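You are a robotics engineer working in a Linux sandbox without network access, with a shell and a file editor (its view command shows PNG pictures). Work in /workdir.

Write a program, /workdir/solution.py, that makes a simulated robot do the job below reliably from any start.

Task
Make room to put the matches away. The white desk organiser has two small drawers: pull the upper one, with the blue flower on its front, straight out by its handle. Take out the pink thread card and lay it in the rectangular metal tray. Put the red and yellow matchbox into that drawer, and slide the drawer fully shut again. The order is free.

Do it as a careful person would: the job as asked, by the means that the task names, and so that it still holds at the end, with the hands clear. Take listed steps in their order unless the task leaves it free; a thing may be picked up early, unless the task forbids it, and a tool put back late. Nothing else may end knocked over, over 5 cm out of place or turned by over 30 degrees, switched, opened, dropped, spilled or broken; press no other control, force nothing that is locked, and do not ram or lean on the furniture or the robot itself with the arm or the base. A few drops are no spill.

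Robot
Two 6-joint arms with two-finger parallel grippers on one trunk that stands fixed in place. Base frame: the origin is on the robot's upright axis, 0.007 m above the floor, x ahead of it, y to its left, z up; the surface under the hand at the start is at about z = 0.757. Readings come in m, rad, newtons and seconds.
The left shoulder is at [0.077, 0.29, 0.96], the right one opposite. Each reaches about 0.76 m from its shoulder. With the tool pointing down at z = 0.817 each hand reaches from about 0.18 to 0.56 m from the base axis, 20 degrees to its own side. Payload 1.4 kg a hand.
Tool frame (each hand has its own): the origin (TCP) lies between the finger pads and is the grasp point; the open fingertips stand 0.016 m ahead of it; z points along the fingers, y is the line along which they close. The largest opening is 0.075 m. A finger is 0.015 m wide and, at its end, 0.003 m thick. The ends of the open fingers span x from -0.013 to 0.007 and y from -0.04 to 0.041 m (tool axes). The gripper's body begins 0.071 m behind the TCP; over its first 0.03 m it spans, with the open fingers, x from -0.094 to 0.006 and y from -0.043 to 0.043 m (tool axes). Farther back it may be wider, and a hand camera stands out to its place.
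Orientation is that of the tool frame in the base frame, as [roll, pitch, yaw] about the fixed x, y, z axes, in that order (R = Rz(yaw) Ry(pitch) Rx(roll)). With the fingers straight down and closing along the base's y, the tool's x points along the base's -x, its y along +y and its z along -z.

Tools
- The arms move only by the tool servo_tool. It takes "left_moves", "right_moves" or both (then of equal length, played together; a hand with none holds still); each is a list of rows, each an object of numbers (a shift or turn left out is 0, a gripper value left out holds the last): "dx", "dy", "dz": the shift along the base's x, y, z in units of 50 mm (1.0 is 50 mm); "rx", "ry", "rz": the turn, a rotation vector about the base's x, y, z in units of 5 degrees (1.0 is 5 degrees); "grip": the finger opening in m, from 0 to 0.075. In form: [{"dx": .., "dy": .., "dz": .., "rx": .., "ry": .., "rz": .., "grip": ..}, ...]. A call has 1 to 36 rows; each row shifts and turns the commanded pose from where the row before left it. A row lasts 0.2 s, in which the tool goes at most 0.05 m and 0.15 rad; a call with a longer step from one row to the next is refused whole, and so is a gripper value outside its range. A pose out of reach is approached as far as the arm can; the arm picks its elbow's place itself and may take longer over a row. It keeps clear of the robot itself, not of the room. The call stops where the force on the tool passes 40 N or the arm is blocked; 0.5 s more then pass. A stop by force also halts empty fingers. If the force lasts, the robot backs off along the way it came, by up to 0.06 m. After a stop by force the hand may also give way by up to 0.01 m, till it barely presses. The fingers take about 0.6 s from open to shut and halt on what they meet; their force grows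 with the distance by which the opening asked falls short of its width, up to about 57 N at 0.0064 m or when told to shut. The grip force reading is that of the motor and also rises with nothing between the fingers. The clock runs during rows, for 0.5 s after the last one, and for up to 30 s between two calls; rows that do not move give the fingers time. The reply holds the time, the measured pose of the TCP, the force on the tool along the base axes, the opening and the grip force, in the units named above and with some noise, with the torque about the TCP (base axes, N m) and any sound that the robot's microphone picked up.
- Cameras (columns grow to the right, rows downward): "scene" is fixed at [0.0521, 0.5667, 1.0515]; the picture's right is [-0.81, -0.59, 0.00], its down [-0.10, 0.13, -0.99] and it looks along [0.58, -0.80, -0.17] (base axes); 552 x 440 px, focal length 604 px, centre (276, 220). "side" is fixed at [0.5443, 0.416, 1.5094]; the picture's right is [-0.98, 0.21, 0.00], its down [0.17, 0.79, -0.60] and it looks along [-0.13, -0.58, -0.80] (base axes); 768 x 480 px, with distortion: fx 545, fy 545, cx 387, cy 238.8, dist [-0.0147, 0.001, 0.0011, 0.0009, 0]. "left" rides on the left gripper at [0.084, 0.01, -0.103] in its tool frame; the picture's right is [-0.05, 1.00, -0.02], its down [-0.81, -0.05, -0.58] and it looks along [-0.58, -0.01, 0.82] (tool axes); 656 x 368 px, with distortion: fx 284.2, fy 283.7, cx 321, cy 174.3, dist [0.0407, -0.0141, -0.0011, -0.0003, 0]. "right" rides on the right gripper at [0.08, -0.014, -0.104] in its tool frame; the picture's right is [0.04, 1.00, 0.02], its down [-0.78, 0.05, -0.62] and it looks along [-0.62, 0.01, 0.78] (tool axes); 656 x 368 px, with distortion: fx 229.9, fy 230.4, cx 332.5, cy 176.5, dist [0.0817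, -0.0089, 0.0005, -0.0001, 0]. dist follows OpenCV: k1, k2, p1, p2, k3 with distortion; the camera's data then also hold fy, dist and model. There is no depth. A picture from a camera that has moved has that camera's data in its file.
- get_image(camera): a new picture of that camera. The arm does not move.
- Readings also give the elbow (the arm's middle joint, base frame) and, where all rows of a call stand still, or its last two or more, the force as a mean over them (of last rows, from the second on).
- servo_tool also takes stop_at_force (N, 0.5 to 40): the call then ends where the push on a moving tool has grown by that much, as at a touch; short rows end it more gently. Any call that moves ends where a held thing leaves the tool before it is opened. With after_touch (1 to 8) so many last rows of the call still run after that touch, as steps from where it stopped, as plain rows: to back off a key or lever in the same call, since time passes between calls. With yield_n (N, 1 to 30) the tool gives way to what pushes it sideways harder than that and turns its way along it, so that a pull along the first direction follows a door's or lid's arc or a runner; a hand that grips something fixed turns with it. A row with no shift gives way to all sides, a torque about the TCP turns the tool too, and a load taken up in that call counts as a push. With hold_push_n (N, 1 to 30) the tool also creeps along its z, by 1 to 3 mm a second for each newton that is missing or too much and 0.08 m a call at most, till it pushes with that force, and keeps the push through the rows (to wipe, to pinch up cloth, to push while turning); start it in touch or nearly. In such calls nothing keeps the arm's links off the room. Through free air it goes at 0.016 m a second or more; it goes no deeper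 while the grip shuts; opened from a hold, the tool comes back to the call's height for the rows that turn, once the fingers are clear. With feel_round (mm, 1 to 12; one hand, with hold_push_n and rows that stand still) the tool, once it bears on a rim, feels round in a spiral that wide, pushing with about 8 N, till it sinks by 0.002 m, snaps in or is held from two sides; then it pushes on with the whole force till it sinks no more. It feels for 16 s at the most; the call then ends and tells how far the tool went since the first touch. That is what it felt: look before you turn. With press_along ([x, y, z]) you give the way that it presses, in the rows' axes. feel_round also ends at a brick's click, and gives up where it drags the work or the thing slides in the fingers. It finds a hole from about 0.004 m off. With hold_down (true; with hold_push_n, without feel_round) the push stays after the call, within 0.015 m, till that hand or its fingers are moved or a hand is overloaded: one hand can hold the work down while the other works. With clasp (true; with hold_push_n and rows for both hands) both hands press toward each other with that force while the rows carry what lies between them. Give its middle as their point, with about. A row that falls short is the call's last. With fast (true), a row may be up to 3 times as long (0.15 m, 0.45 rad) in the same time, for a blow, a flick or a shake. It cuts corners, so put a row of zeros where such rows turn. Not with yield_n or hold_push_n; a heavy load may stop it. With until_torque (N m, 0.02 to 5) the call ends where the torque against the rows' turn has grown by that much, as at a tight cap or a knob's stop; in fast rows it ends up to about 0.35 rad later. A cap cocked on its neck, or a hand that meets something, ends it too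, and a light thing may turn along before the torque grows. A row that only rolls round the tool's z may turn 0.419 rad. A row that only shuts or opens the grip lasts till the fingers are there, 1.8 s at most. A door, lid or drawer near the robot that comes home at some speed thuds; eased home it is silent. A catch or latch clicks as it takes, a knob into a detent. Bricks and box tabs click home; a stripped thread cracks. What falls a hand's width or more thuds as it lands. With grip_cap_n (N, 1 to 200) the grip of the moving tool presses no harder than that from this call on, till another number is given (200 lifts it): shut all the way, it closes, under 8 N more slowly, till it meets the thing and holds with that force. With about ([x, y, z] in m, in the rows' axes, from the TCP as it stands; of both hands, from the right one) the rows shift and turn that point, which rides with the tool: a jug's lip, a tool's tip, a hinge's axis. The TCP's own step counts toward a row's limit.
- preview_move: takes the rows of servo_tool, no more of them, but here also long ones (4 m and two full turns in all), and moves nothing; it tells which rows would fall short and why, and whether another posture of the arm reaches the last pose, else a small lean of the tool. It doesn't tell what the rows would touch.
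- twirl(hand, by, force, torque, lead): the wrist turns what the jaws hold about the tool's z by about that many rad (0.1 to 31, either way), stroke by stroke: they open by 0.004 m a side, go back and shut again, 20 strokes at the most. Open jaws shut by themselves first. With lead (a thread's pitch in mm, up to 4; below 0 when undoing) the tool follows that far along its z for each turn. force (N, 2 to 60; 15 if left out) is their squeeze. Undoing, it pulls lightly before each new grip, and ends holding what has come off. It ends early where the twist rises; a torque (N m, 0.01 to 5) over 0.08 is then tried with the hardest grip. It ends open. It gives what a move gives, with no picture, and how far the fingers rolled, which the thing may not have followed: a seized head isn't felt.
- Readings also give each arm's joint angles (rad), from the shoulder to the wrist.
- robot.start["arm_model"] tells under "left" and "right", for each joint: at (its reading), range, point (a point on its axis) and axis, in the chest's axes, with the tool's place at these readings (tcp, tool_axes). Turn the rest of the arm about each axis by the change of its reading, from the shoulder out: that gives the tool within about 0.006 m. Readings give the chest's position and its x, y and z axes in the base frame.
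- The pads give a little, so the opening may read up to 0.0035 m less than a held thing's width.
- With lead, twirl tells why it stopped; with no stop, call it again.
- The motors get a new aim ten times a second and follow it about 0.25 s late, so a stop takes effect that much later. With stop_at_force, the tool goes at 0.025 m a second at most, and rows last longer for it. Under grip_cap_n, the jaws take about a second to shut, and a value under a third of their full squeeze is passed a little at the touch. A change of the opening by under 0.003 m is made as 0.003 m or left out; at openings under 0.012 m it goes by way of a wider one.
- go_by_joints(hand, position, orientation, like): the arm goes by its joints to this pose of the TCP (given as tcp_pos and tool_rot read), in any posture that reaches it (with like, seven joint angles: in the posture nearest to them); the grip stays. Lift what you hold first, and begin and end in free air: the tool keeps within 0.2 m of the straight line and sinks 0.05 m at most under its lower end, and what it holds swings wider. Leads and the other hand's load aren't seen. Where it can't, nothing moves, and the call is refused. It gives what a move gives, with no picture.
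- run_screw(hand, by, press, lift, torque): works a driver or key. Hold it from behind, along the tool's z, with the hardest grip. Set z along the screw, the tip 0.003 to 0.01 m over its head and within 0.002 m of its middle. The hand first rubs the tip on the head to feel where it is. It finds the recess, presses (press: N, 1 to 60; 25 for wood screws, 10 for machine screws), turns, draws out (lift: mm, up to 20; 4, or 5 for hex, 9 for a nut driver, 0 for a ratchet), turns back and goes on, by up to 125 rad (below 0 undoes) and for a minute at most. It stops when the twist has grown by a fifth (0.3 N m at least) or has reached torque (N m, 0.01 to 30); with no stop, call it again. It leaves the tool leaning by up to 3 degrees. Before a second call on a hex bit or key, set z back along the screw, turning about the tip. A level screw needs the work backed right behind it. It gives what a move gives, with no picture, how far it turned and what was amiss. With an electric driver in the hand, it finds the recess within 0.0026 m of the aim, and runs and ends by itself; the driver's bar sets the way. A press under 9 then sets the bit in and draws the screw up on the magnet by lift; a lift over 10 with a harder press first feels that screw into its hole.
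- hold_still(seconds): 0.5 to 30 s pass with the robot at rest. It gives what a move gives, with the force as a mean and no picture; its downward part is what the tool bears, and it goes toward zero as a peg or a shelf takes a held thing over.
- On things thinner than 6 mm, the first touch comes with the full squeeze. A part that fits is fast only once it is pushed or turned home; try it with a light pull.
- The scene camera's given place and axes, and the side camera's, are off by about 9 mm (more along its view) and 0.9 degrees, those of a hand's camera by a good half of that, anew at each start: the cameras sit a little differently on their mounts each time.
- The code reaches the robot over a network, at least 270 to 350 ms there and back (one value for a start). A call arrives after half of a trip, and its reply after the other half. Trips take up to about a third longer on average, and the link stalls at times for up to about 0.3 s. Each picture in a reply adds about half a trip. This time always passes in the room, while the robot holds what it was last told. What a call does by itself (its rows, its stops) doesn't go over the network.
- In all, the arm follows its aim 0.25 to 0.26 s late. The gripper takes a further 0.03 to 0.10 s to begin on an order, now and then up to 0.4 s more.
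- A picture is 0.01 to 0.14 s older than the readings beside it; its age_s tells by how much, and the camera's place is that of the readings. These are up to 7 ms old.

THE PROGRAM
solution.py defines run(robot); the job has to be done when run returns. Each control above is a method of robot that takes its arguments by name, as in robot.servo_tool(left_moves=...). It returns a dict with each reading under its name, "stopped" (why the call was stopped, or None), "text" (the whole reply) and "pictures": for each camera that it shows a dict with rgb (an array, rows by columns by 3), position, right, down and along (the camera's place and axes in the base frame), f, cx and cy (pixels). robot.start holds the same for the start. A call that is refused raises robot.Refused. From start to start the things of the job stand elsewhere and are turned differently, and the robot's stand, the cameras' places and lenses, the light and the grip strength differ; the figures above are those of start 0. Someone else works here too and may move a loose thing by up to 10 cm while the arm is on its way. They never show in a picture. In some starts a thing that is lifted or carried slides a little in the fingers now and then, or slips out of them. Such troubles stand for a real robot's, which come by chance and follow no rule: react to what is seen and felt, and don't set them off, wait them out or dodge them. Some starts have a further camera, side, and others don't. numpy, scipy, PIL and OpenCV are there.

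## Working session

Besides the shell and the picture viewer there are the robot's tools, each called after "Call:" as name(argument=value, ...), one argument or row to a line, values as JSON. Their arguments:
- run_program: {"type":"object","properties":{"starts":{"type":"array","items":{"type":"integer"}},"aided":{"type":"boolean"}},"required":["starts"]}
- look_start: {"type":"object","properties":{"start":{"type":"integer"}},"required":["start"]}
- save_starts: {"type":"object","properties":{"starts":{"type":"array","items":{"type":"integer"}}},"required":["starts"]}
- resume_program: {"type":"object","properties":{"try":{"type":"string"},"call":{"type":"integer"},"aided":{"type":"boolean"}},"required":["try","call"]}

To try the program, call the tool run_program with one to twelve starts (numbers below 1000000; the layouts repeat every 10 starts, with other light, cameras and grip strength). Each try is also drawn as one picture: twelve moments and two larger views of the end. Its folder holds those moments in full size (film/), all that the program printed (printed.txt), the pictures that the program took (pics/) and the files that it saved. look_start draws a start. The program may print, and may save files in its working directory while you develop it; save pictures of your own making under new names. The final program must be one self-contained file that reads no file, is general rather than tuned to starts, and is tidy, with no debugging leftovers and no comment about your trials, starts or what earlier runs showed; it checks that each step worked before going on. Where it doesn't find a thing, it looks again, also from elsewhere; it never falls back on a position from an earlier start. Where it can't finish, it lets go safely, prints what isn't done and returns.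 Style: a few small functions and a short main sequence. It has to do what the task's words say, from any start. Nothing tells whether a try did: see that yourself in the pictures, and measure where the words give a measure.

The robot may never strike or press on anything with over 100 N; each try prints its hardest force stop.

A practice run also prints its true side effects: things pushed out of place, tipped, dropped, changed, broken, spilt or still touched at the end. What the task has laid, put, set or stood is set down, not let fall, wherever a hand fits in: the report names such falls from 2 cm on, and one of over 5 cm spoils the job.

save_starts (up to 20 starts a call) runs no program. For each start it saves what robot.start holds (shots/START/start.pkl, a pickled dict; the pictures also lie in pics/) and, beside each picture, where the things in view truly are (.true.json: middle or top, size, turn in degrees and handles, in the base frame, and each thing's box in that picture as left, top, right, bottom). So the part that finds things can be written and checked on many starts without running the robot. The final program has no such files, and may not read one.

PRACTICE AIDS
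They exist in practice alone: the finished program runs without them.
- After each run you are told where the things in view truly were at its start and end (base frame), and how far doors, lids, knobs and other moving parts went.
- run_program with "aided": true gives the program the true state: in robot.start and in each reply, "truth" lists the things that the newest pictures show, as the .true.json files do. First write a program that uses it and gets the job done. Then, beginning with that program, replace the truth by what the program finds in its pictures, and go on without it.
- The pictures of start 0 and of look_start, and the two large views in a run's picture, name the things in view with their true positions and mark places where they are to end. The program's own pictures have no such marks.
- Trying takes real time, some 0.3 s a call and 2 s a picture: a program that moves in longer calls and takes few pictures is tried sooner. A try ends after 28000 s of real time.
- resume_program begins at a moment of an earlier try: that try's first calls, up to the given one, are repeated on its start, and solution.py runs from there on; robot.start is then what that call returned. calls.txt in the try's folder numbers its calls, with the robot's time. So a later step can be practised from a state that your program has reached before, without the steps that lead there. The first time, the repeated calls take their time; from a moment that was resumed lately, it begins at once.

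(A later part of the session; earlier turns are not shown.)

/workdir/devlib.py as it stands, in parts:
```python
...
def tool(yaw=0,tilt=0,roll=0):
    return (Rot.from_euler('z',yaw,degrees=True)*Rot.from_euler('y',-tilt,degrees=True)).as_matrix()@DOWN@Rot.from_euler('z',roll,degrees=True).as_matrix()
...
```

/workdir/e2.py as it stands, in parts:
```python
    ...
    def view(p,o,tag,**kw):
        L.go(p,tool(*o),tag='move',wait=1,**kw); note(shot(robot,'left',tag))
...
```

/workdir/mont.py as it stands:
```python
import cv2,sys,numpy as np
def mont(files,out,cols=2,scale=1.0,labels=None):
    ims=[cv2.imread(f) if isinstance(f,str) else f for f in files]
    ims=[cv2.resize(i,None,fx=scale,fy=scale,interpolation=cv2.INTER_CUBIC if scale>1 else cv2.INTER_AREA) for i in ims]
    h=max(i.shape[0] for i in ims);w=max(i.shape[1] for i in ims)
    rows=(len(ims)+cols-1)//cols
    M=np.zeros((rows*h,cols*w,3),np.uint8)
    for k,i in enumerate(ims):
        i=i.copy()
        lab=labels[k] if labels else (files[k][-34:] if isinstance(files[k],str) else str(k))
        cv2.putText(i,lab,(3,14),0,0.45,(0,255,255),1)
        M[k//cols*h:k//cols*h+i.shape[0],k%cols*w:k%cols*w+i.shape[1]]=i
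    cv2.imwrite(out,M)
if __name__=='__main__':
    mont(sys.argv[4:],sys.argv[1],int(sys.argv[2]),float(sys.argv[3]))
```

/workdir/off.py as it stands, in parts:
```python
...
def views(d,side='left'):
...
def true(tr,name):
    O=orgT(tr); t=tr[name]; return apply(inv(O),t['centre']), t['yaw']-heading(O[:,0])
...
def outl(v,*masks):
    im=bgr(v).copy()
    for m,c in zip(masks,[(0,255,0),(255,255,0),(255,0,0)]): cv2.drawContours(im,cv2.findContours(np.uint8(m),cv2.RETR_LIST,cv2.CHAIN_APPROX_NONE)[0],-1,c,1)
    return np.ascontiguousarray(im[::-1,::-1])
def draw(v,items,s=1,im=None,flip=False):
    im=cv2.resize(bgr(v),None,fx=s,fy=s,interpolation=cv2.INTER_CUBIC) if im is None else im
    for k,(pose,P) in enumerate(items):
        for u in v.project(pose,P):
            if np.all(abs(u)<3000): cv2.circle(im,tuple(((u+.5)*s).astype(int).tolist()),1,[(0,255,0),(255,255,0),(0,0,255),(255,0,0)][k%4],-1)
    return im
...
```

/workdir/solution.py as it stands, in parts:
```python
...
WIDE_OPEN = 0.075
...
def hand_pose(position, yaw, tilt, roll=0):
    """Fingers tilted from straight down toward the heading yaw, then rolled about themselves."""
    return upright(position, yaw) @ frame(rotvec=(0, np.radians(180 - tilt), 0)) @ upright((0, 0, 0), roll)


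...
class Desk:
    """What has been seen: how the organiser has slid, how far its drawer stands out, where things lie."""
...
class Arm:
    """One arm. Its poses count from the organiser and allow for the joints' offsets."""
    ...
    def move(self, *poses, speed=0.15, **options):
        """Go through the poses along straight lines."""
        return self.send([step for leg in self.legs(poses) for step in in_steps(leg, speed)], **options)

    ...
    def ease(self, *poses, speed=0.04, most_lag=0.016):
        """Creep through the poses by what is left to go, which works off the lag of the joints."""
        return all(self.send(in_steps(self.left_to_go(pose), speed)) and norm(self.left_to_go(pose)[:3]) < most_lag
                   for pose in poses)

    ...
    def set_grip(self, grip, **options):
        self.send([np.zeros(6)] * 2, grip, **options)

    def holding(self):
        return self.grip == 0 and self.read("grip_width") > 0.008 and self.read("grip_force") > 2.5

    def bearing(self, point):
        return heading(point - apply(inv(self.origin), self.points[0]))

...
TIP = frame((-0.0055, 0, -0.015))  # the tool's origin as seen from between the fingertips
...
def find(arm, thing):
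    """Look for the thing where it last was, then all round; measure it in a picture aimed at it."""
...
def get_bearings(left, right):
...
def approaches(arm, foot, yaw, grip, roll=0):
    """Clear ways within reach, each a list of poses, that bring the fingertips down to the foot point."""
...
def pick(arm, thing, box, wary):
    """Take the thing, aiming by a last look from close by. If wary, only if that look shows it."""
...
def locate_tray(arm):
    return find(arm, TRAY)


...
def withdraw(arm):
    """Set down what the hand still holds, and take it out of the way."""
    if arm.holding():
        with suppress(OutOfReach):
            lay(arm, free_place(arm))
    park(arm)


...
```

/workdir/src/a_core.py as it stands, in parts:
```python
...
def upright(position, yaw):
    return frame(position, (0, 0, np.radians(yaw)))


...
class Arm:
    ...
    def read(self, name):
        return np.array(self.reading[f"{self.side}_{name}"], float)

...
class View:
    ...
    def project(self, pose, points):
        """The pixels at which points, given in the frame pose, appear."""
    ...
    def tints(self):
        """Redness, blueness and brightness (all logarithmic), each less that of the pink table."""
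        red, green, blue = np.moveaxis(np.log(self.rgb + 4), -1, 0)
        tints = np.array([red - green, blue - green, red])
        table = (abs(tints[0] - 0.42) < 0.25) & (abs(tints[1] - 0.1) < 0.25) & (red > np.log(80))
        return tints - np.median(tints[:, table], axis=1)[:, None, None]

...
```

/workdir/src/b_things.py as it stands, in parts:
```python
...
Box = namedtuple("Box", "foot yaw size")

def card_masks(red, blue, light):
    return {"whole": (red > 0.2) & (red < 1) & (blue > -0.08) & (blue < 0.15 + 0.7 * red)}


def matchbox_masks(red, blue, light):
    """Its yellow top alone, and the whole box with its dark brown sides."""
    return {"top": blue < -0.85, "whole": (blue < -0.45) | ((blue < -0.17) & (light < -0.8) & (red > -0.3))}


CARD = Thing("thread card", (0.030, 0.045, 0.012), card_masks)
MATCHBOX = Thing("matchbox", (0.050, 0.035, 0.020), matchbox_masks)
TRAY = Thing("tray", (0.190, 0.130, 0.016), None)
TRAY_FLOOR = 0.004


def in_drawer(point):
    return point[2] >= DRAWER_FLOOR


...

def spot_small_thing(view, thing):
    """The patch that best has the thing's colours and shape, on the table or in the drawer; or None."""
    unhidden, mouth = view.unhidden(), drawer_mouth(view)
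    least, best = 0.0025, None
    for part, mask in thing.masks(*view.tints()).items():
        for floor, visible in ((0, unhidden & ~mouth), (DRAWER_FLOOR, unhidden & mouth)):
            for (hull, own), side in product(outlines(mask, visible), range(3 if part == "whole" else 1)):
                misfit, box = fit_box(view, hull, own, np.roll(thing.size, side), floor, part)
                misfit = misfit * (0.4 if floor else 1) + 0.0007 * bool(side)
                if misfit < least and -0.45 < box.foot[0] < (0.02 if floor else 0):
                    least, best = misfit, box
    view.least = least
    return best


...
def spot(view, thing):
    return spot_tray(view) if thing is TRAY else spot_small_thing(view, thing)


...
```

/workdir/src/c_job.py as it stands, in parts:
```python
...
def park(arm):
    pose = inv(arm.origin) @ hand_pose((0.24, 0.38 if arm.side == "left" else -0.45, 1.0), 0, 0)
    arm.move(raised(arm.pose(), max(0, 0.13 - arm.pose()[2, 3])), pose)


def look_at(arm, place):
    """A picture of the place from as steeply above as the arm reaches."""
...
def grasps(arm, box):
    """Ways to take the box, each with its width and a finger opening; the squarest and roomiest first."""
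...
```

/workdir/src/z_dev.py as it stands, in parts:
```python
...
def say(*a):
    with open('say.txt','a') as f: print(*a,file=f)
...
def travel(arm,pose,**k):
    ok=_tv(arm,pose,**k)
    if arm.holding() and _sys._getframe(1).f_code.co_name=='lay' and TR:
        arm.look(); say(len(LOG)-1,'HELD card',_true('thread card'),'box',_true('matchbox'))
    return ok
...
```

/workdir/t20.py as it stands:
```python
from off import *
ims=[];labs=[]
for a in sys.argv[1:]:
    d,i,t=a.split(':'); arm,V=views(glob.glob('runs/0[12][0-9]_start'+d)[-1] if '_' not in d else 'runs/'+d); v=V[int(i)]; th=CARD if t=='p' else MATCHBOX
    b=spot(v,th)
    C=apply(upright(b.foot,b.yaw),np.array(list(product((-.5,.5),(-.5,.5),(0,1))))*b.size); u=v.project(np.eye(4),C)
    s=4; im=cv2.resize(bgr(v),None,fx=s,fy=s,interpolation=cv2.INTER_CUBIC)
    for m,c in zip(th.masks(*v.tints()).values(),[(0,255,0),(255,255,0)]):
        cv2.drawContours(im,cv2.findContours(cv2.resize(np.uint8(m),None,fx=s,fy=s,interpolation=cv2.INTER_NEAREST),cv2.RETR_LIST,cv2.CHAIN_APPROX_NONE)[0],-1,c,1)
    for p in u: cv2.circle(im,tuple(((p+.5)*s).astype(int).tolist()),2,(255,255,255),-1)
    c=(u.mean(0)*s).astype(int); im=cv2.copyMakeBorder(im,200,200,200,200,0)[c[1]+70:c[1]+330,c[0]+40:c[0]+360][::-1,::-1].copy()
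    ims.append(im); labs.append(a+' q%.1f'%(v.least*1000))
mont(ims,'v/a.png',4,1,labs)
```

```bash
cd /workdir && cat > t22.py <<'EOF'
"margins of the small-thing finder: best true and best false candidate per view"
from off import *
import off
from multiprocessing import Pool
def cands(view,thing):
    out=[]; _fb=off.fit_box
    def fb(view,hull,own,size,floor,part):
        m,b=_fb(view,hull,own,size,floor,part)
        if b is not None and -0.45<b.foot[0]<(0.02 if floor else 0): out.append((m*(0.4 if floor else 1)+0.0007*(size[2]!=min(size)),b))
        return m,b
    off.fit_box=fb; spot(view,thing); off.fit_box=_fb
    return out
def one(d):
    arm,V=views(d); R=[]
    for i,v in enumerate(V):
        if 'look_at' not in v.tag and 'pick' not in v.tag: continue
        if v.grip<0.05 and v.grip>0.008 and 'pick' not in v.tag: continue
        for name,th in (('matchbox',MATCHBOX),('pink thread card',CARD)):
            p=true(v.tr,name)[0] if name in v.tr else np.ones(3)
            u=v.project(np.eye(4),p); aimed=abs(u[0]-330)<70 and 60<u[1]<200 and p[0]<0 and (p[2]<0.03 or v.tool[0,3]>-0.1)
            C=cands(v,th); T=[q for q,b in C if norm((b.foot-p)[:2])<0.025 and b.size[2]==min(b.size) and in_drawer(b.foot)==(p[2]>0.04)]
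            F=[q for q,b in C if norm((b.foot-p)[:2])>0.04]; W=[q for q,b in C if norm((b.foot-p)[:2])<=0.04 and q not in T]
            R.append((f'{d[5:]}:{i}:{name[0]}',aimed,1000*min(T,default=.009),1000*min(F,default=.009),1000*min(W,default=.009)))
    return R
if __name__=='__main__':
    with Pool(2) as p: R=sum(p.map(one,sorted(sum((glob.glob('runs/'+a+'_*') for a in sys.argv[1:] or ('013','018','019')),[]))),[])
    for t in 'mp':
        A=sorted([r for r in R if r[0][-1]==t and r[1]],key=lambda r:-r[2]); print(t,len(A),'true median %.2f'%np.median([r[2] for r in A]),'worst',*['%s %.1f'%(r[0],r[2]) for r in A[:7]])
        print('  wrong pose margin',*['%s %.1f'%(r[0],r[4]-r[2]) for r in sorted(A,key=lambda r:r[4]-r[2])[:4]])
        A=sorted([r for r in R if r[0][-1]==t],key=lambda r:r[3]); print('  false',*['%s %.1f'%(r[0],r[3]) for r in A[:7]])
EOF
time python3 t22.py
```

```text
m 135 true median 0.76 worst 018_start28:23:m 9.0 018_start22:9:m 2.8 013_start22:7:m 2.7 018_start22:7:m 2.5 019_start40:7:m 2.2 013_start22:9:m 2.0 018_start22:22:m 1.9
  wrong pose margin 018_start28:23:m 0.0 013_start22:9:m 0.4 018_start22:11:m 0.5 018_start22:22:m 0.5
  false 019_start35:10:m 1.9 018_start29:7:m 2.3 019_start35:21:m 2.3 013_start22:7:m 2.5 018_start29:10:m 2.6 018_start22:7:m 2.7 018_start22:9:m 2.8
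p 103 true median 1.13 worst 019_start34:25:p 9.0 019_start34:26:p 9.0 019_start41:25:p 9.0 019_start40:25:p 2.1 019_start40:21:p 2.1 019_start40:35:p 2.1 019_start40:36:p 1.8
  wrong pose margin 019_start34:25:p 0.0 019_start34:26:p 0.0 019_start41:25:p 0.0 018_start22:33:p 0.5
  false 013_start24:16:p 1.1 019_start33:16:p 1.1 019_start37:15:p 1.2 018_start27:19:p 1.3 019_start38:15:p 1.4 019_start36:15:p 1.4 018_start26:20:p 1.5
real	0m9.243s
user	0m14.836s
sys	0m2.162s
```

```bash
cd /workdir && cat > t23.py <<'EOF'
from t22 import *
ims=[];labs=[]
for a in sys.argv[1:]:
    d,i,t=a.split(':'); arm,V=views('runs/'+d); v=V[int(i)]; th=CARD if t=='p' else MATCHBOX
    im=outl(v,*th.masks(*v.tints()).values())[::-1,::-1].copy()
    C=sorted(cands(v,th),key=lambda c:c[0])[:3]; print(a,[(round(q*1000,1),(b.foot*1000).round().tolist(),b.size[2]) for q,b in C])
    im=draw(v,[(upright(b.foot,b.yaw),np.array(list(product((-.5,.5),(-.5,.5),(0,1))))*b.size) for q,b in C if q<0.003],im=im)
    ims.append(im[::-1,::-1].copy()); labs.append(a)
mont(ims,'v/a.png',2,1,labs)
EOF
python3 t23.py 013_start24:16:p 019_start37:15:p 019_start35:10:m 018_start22:9:m 019_start34:25:p 018_start28:23:m
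```

```text
013_start24:16:p [(np.float64(0.6), [-45.0, -6.0, 52.0], np.float64(0.012)), (np.float64(1.1), [-86.0, -4.0, 52.0], np.float64(0.045)), (np.float64(4.9), [-66.0, -4.0, 52.0], np.float64(0.03))]
019_start37:15:p [(np.float64(0.7), [-43.0, -7.0, 52.0], np.float64(0.012)), (np.float64(1.2), [-85.0, -15.0, 52.0], np.float64(0.045)), (np.float64(4.6), [-65.0, -11.0, 52.0], np.float64(0.03))]
019_start35:10:m [(np.float64(0.4), [-284.0, -33.0, 0.0], np.float64(0.02)), (np.float64(1.1), [-281.0, -34.0, 0.0], np.float64(0.02)), (np.float64(1.9), [-278.0, -526.0, 0.0], np.float64(0.02))]
018_start22:9:m [(np.float64(2.8), [-161.0, -101.0, 0.0], np.float64(0.02)), (np.float64(2.8), [-290.0, -529.0, 0.0], np.float64(0.02)), (np.float64(4.1), [-168.0, -96.0, 0.0], np.float64(0.035))]
019_start34:25:p []
018_start28:23:m []
```

View /workdir/v/a.png

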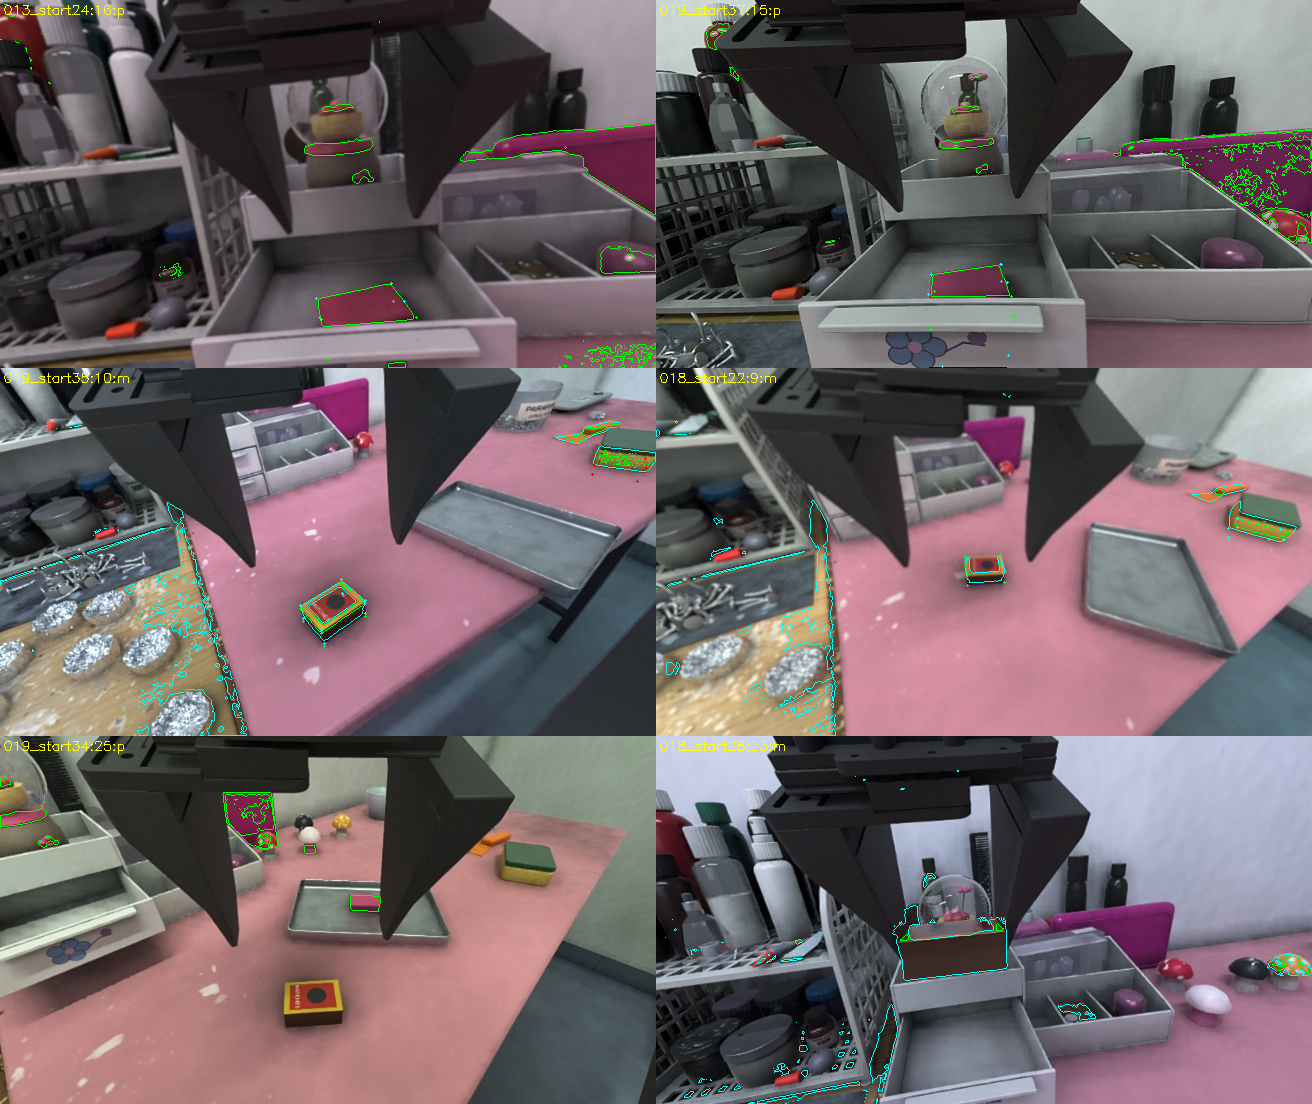

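```bash
cd /workdir && python3 - <<'EOF'
p='src/b_things.py'; s=open(p).read()
a=s.index('def card_masks'); b=s.index('CARD = Thing')
s=s[:a]+'''def card_masks(red, blue, light):
    """Its deep pink, judged strictly and loosely; but not the label within the matchbox's yellow border."""
    label = cv2.morphologyEx(np.uint8(blue < -0.6), cv2.MORPH_CLOSE, np.ones((61, 61), np.uint8)) > 0
    pink = (red < 1) & (blue > -0.15) & (blue < 0.15 + 0.7 * red) & ~label
    return [("whole", pink & (red > least)) for least in (0.25, 0.15, 0)]


def matchbox_masks(red, blue, light):
    """Its yellow top alone, and the whole box with its dark brown sides; each strictly and loosely."""
    dark = (light < -0.7) & (red > -0.3)
    return ([("top", blue < most) for most in (-0.85, -0.5)]
            + [("whole", (blue < 2.6 * most) | (dark & (blue < most))) for most in (-0.17, -0.1)])


'''+s[b:]
s=s.replace("thing.masks(*view.tints()).items():","thing.masks(*view.tints()):")
s=s.replace('''                if misfit < least and -0.45 < box.foot[0] < (0.02 if floor else 0):
''','''                if misfit < least and is_likely(view, box.foot):
''')
s=s.replace('''def spot_small_thing(view''','''def is_likely(view, foot):
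    """Whether a thing can lie there, near enough to be told from others."""
    return -0.08 < foot[0] < 0.02 if in_drawer(foot) else foot[0] < 0 and norm(foot - view.camera[:3, 3]) < 0.45


def spot_small_thing(view''')
open(p,'w').write(s)
s=open('t22.py').read().replace("-0.45<b.foot[0]<(0.02 if floor else 0)","is_likely(view,b.foot)").replace("v.grip<0.05 and","v.grip<0.052 and").replace("abs(u[0]-330)<70 and 60<u[1]<200","abs(u[0]-330)<70 and 60<u[1]<180"); open('t22.py','w').write(s)
for f in ('t23.py','t20.py'):
    s=open(f).read().replace("th.masks(*v.tints()).values()","[m for _,m in th.masks(*v.tints())][-2:]"); open(f,'w').write(s)
EOF
time python3 t22.py
```

```text
m 132 true median 0.51 worst 019_start40:14:m 1.3 018_start30:14:m 1.2 013_start22:7:m 1.1 018_start30:13:m 1.0 018_start22:7:m 1.0 018_start30:7:m 1.0 018_start22:25:m 0.9
  wrong pose margin 019_start34:25:m 0.8 013_start24:22:m 0.8 019_start34:14:m 0.8 019_start32:13:m 0.9
  false 019_start43:9:m 3.9 019_start43:19:m 4.1 019_start43:30:m 4.2 013_start24:20:m 4.3 019_start43:29:m 4.3 019_start43:14:m 4.4 013_start21:8:m 4.6
p 101 true median 0.64 worst 019_start34:26:p 9.0 018_start22:19:p 1.1 018_start22:32:p 1.1 019_start40:35:p 1.1 019_start36:15:p 1.0 018_start22:16:p 1.0 013_start23:11:p 1.0
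  wrong pose margin 019_start34:26:p 0.0 019_start34:33:p 0.7 018_start22:19:p 0.7 019_start37:28:p 0.7
  false 018_start30:22:p 2.4 019_start33:8:p 3.0 018_start29:33:p 3.1 013_start25:19:p 3.1 013_start23:20:p 3.2 013_start24:22:p 3.3 018_start28:29:p 3.7
real	0m16.712s
user	0m29.067s
sys	0m2.135s
```

```bash
cd /workdir && sed -i 's/least, best = 0.0025, None/least, best = 0.0022, None/' src/b_things.py && cat res.py && cat t14.py && head -30 runs/019_start40/calls.txt && grep -n "park\|slide_drawer/\|lay\|pick/set" runs/019_start40/say.txt | cut -c1-80
```

```text
"build a solution.py that restores the calibration of a try at a call and then runs test code"
import sys,pickle,glob
d,k,code=sys.argv[1],int(sys.argv[2]),open(sys.argv[3]).read()
r=pickle.load(open(f'runs/{d}/log.pkl','rb'))[k+1][1]
src=''.join(open(f).read() for f in sorted(glob.glob('src/[a-y]_*.py')))
src+='\n\ndef run(robot):\n    organiser = Desk()\n    left, right = Arm(robot, "left", organiser), Arm(robot, "right", organiser)\n'
for s in ('left','right'):
    src+=f'    {s}.offsets,{s}.mount_error,{s}.anchor=map(np.array,{[r["calib"+s][0].tolist(),r["calib"+s][1].tolist(),r["origin"+s].tolist()]})\n'
src+=''.join('    '+l+'\n' for l in code.split('\n'))+open('src/z_dev.py').read()
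open('solution.py','w').write(src)
from off import *
lay_=pickle.load(open('lay.pkl','rb'))
Arm.can_go=lambda *a: True
def desc(p):
    t=np.degrees(np.arccos(-p[2,2])); y=heading(p[:,2]); r=heading((inv(hand_pose((0,0,0),y,t))@p)[:,0]); return t,y,r
for st in map(int,sys.argv[1:]):
  O,tr=lay_[st]; rb=types.SimpleNamespace(start=pickle.load(open(f'shots/{st}/start.pkl','rb'))); L=Arm(rb,'left',Desk()); L.anchor=O; L.desk.opening=.084
  for x in range(10,-66,-12):
    o=f'{x:4d} '
    for y in (33,20,8,-8,-20,-33):
        b=Box(np.array([x/1000,y/1000,DRAWER_FLOOR]),12,CARD.size); t=time.time()
        w,_,g=next(grasps(L,b),(None,None,None))
        if w: s='t%.0f y%.0f g%.0f'%(*desc(w[0])[:2],g*1000)
        else:
            w,sh=next(drags(L,b),(None,None))
            s='D t%.0f r%.0f o%.0f s%.0f'%(desc(w[0])[0],desc(w[0])[2],apply(w[-1],(.0055,0,.015))[0]*1000-x,norm(sh[:3,3])*1000) if w else 'NONE'
        o+=s+' | '
    print(o)
1 3.6 s servo_tool
2 5.8 s servo_tool
3 6.2 s get_image
4 8.9 s get_image
5 10.9 s servo_tool
6 11.3 s get_image
7 12.9 s servo_tool
8 13.3 s get_image
9 15.9 s servo_tool
10 16.3 s get_image
11 18.9 s servo_tool
12 19.4 s get_image
13 22.7 s servo_tool
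14 23.0 s get_image
15 27.1 s servo_tool
16 27.4 s get_image
17 29.3 s servo_tool
18 29.7 s get_image
19 31.8 s servo_tool
20 32.1 s get_image
21 37.2 s servo_tool
22 40.1 s servo_tool
23 40.5 s get_image
24 44.1 s servo_tool
25 44.5 s get_image
26 47.7 s servo_tool
27 48.1 s get_image
28 50.2 s servo_tool
29 50.5 s get_image
30 52.0 s servo_tool
1:1 R get_bearings/park t4 tip (232 -450 225) lag (2 0 0) F (-3 4 -3) g75.0 0.1 
21:21 R get_bearings/park t37 tip (-332 -583 205) lag (1 -2 0) F (-4 3 -3) g75.0
45:47 L pick/set_grip t77 tip (-34 -42 7) lag (-2 6 -12) F (-2 1 3) g34.8 11.1  
47:50 L bring/lay t83 tip (-201 -118 40) lag (2 -3 7) F (-1 1 -2) g34.8 11.1  
49:52 L lay/ease t85 tip (-193 -125 43) lag (-2 1 -6) F (-3 3 3) g34.8 11.8  
50:53 L lay/ease t87 tip (-198 -122 13) lag (-2 1 -4) F (0 0 3) g34.8 10.7  
51:54 L lay/ease t88 tip (-196 -123 7) lag (-4 3 -9) F (0 0 3) g34.8 11.1  
52:55 L lay/set_grip t90 tip (-197 -122 3) lag (-3 3 -6) F (-1 0 1) g48.6 0.1  
53:56 L bring/lay t92 tip (-202 -119 38) lag (3 -2 9) F (-1 2 -3) g48.6 0.1  
57:60 L slide_drawer/inspect_drawer t99 tip (-107 -0 147) lag (2 0 -2) F (-8 2 -
61:63 R slide_drawer/ease t106 tip (67 -171 67) lag (2 1 -5) F (-7 -2 3) g0.0 43
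62:64 R slide_drawer/ease t107 tip (70 -169 63) lag (-0 0 -11) F (-1 0 3) g0.0 4
63:65 R slide_drawer/press_down t111 tip (66 -172 49) lag (-91 -27 -152) F (-2 -
64:66 L slide_drawer/pull t115 tip (-32 -15 86) lag (2 0 -4) F (-5 3 3) g23.7 0.
72:74 L slide_drawer/pull t130 tip (-133 6 141) lag (2 -0 7) F (2 -2 -4) g30.0 0
75:77 L slide_drawer/inspect_drawer t140 tip (-107 -1 147) lag (1 0 -2) F (-8 4 
78:79 R slide_drawer/park t145 tip (-331 -585 204) lag (-2 0 1) F (3 0 1) g0.0 4
91:91 L pick/set_grip t166 tip (-44 -8 54) lag (-2 2 -8) F (-1 0 1) g44.4 12.1  
95:96 L bring/lay t176 tip (-162 -338 56) lag (-1 -1 -5) F (-5 8 -1) g44.4 11.6 
97:98 L lay/ease t178 tip (-161 -341 39) lag (-2 -0 -9) F (1 -2 2) g44.4 11.5  
98:99 L lay/ease t179 tip (-163 -340 16) lag (-2 0 -7) F (2 -2 1) g44.4 12.2  
99:100 L lay/ease t180 tip (-161 -343 12) lag (-3 4 -14) F (-4 6 3) g44.4 11.5  
100:101 L lay/set_grip t182 tip (-161 -342 10) lag (-3 2 -11) F (-0 -0 2) g58.2 
101:102 L bring/lay t184 tip (-164 -337 37) lag (1 -2 14) F (-0 0 -3) g58.2 0.0 
105:106 L slide_drawer/inspect_drawer t192 tip (-107 -1 146) lag (1 0 -1) F (-9 
108:108 R slide_drawer/park t194 tip (-333 -585 204) lag (-1 0 1) F (2 -2 -0) g0
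120:120 L pick/set_grip t212 tip (-201 -121 2) lag (-4 1 -4) F (-1 1 2) g34.8 9.
125:125 L bring/lay t221 tip (-41 -1 113) lag (-0 1 -3) F (-11 4 -1) g34.8 9.8  
127:127 L lay/ease t224 tip (-40 -0 86) lag (-1 2 -8) F (0 1 1) g34.8 9.8  
128:128 L lay/ease t225 tip (-42 0 64) lag (-1 2 -6) F (0 -1 2) g34.8 9.4  
129:129 L lay/ease t226 tip (-41 0 55) lag (-2 2 -8) F (-0 -0 2) g34.8 9.6  
130:130 L lay/set_grip t228 tip (-40 0 55) lag (-2 2 -8) F (-1 -0 2) g48.6 0.0  
131:131 L bring/lay t230 tip (-43 1 98) lag (2 -1 12) F (-4 1 -3) g48.6 0.0  
137:135 L slide_drawer/inspect_drawer t238 tip (-106 -1 147) lag (0 1 -2) F (-8 
141:138 R slide_drawer/ease t245 tip (67 -171 67) lag (4 1 -4) F (-7 -1 1) g0.0 
142:139 R slide_drawer/ease t246 tip (70 -170 62) lag (2 1 -9) F (-6 -1 3) g0.0 
143:140 R slide_drawer/press_down t250 tip (66 -173 50) lag (-91 -27 -153) F (-3
144:141 L slide_drawer/push t254 tip (-113 -15 65) lag (-1 0 -2) F (1 -0 0) g16.
149:146 L slide_drawer/push t266 tip (-132 5 142) lag (1 0 6) F (0 0 -5) g0.0 17
152:149 L slide_drawer/inspect_drawer t276 tip (-106 -0 147) lag (0 -0 -2) F (-9
155:151 R slide_drawer/park t281 tip (-324 -592 205) lag (-0 0 0) F (5 -2 3) g0.
161:157 L withdraw/park t293 tip (-402 220 212) lag (-2 1 0) F (-4 -2 -4) g75.0 
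162:158 R withdraw/park t295 tip (-324 -593 206) lag (-0 2 -0) F (2 -1 1) g0.0 4
```

```bash
cd /workdir && cat > m8.py <<'EOF'
for arm in (left,right):
    look_at(arm,np.array((-0.2,-0.15,0)))
    for x in (-35,-100,-200,-260,-310,-350):
        o='%5d '%x
        for y in (130,60,0,-80,-160,-220,-280,-350,-420):
            for yaw in (10,55):
                w=next(grasps(arm,Box(np.array([x/1000,y/1000,0]),yaw,MATCHBOX.size)),None)
                o+='-- ' if w is None else '%2.0f '%np.degrees(np.arccos(-w[0][0][2,2]))
            o+='| '
        print(o)
    park(arm)
EOF
python3 res.py 019_start40 21 m8.py
```

```text
(no output)
```

Call:
resume_program(
  try="019_start40",
  call=21,
  aided=true,
)

```text
start 40: the program ran to its end; ended at 576 s after 1069 calls; force stops 0; side effects: none; picture: runs/020_start40/film.png
truly, at the start (base frame, m): upper organiser drawer middle [0.665, 0.098, 0.83], slid to 0.0 (shut 0.0, open 0.085); pink thread card middle [0.657, 0.092, 0.829], turned -84.0 degrees; candle tray top [0.416, -0.21, 0.775], turned 1.0 degrees; matchbox middle [0.499, 0.013, 0.781], turned -62.0 degrees; upper organiser drawer top [0.67, 0.097, 0.821], turned -96.0 degrees; foil mould middle [0.414, 0.243, 0.774], turned -75.0 degrees; cooling tray middle [0.416, -0.21, 0.779], turned 1.0 degrees; foil mould middle [0.359, 0.288, 0.774], turned 34.0 degrees; foil mould middle [0.453, 0.311, 0.774], turned -111.0 degrees; foil mould middle [0.507, 0.28, 0.774], turned 157.0 degrees; tabbed wick middle [0.56, 0.258, 0.773], turned 148.0 degrees; foil mould middle [0.515, 0.334, 0.774], turned 13.0 degrees; tabbed wick middle [0.573, 0.255, 0.774], turned -14.0 degrees; pink lip balm pot middle [0.627, -0.106,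 0.794], turned -96.0 degrees; foil mould middle [0.445, 0.396, 0.774], turned -75.0 degrees; tabbed wick middle [0.568, 0.266, 0.773], turned 35.0 degrees
truly, at the end (base frame, m): upper organiser drawer middle [0.665, 0.098, 0.83], slid to 0.0 (shut 0.0, open 0.085); pink thread card middle [0.657, 0.092, 0.829], turned -84.0 degrees; candle tray top [0.416, -0.21, 0.775], turned 1.0 degrees; matchbox middle [0.499, 0.013, 0.781], turned -62.0 degrees; upper organiser drawer top [0.67, 0.097, 0.821], turned -96.0 degrees; sponge middle [0.285, -0.427, 0.788]; plastic wax scraper middle [0.361, -0.516, 0.778], turned 74.0 degrees; foil mould middle [0.359, 0.288, 0.774], turned 34.0 degrees; steel spoon middle [0.311, 0.483, 0.776], turned -95.0 degrees; wax-filled foil mould middle [0.389, 0.43, 0.774], turned 87.0 degrees; foil mould middle [0.428, 0.444, 0.774], turned 122.0 degrees; foil mould middle [0.414, 0.243, 0.774], turned -75.0 degrees; crushed foil mould middle [0.388, -0.624, 0.778], turned -71.0 degrees; wax pellet tub middle [0.488, -0.509, 0.809], turned -96.0 degrees; wax pan middle [0.385, 0.691, 0.866], turned 98.0 degrees; hot plate middle [0.392, 0.634, 0.801], turned -94.0 degrees
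truly, parts that move: upper organiser drawer slides from 0 (shut) to 85 (open) mm: 0 at the start, 0 to 0 on the way, 0 at the end; lower organiser drawer slides from 0 (shut) to 85 (open) mm: 0 at the start, 0 to 0 on the way, 0 at the end; hot plate knob turns from 0 (shut) to 240 (open) degrees: 0 at the start, 0 to 0 on the way, 0 at the end
  -35 -- -- | -- -- | -- -- | 36 40 | 36 40 | 40 40 | -- -- | -- -- | -- -- | 
 -100 36 36 | 36 36 | 36 36 | 36 36 | 36 36 | 36 36 | 40 36 | -- -- | -- -- | 
 -200 36 36 | 36 36 | 36 36 | 36 36 | 36 36 | 36 36 | 36 36 | 36 36 | -- -- | 
 -260 36 36 | 36 36 | 36 36 | 36 36 | 36 36 | 36 36 | 36 36 | 36 36 | 36 36 | 
 -310 30 36 | 22 36 | 22 36 | 36 36 | 36 22 | 36 22 | 36 22 | 36 36 | 36 40 | 
 -350 14 22 | 14 22 | 36 14 | 36 14 | 36 14 | 22 14 | 14 14 | 14 40 | -- -- | 
  -35 -- -- | -- -- | -- -- | 36 40 | 36 40 | 36 40 | 36 40 | 36 36 | 36 36 | 
 -100 -- -- | -- -- | 36 36 | 36 36 | 36 36 | 36 36 | 36 36 | 36 36 | 36 36 | 
 -200 -- -- | 36 36 | 36 36 | 36 36 | 36 36 | 36 36 | 36 36 | 36 36 | 36 36 | 
 -260 40 36 | 36 36 | 36 36 | 36 36 | 36 36 | 36 36 | 36 36 | 30 36 | 22 36 | 
 -310 36 36 | 36 36 | 36 36 | 36 36 | 36 36 | 36 36 | 22 36 | 22 36 | 22 22 | 
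 -350 36 36 | 36 30 | 36 22 | 36 22 | 36 22 | 36 22 | 22 22 | 14 14 | -- 14 |
```

```bash
cd /workdir && cat > scen.py <<'EOF'
"build a solution.py that sets up an awkward situation by itself and then does the job (aided runs only)"
import sys,glob
src=''.join(open(f).read() for f in sorted(glob.glob('src/[a-y]_*.py')))
src+='''

def plant(arm,thing,x,y,turn=0,z=0,tilt=None):
    for _ in range(4):
        if not arm.holding():
            arm.set_grip(WIDE_OPEN); box=find(arm,thing); pick(arm,thing,box,True)
    foot=np.array([x,y,z])/1000; grip=arm.read("grip_width")+0.012
    yaw=(0 if z>40 else arm.bearing(foot))+turn
    if tilt is None: way=next(approaches(arm,foot,yaw,grip))
    else: way=[upright(foot,yaw)@hand_pose((0,0,h),0,*tilt)@TIP for h in (0.05,0.028,0.012,0)]
    travel(arm,way[0]); arm.ease(*way[1:]); arm.set_grip(grip); arm.move(*way[-2::-1],speed=0.06)
    arm.desk.boxes[thing]=box; say(0,'TRACK PLANTED')

def run(robot):
    desk=Desk(); left,right=Arm(robot,"left",desk),Arm(robot,"right",desk)
    get_bearings(left,right); locate_tray(left)
    c=TR['upper organiser drawer']['centre']
    layout=int(norm(np.array([(.665,.098),(.626,.163),(.626,.283),(.65,.144),(.632,.221),(.644,.192),(.623,.213),(.661,.173),(.6,.236),(.67,.213)])-c[:2],axis=1).argmin())
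    def go(*steps):
        for s in steps: s(left,right)
'''
src+=''.join('    '+l+'\n' for l in open(sys.argv[1]).read().split('\n'))+'    withdraw(left); withdraw(right); print("done")\n'+open('src/z_dev.py').read()
open('solution.py','w').write(src)
EOF
cat > s1.py <<'EOF'
plant(left,MATCHBOX,*{7:(-230,95,10),1:(-130,75,-10),8:(-105,0,20),6:(-275,62,0),4:(-60,-10,0),2:(-100,-60,-15)}[layout])
go(open_drawer,lay_card_in_tray,put_matchbox_in_drawer,shut_drawer)
EOF
python3 scen.py s1.py
```

```text
(no output)
```

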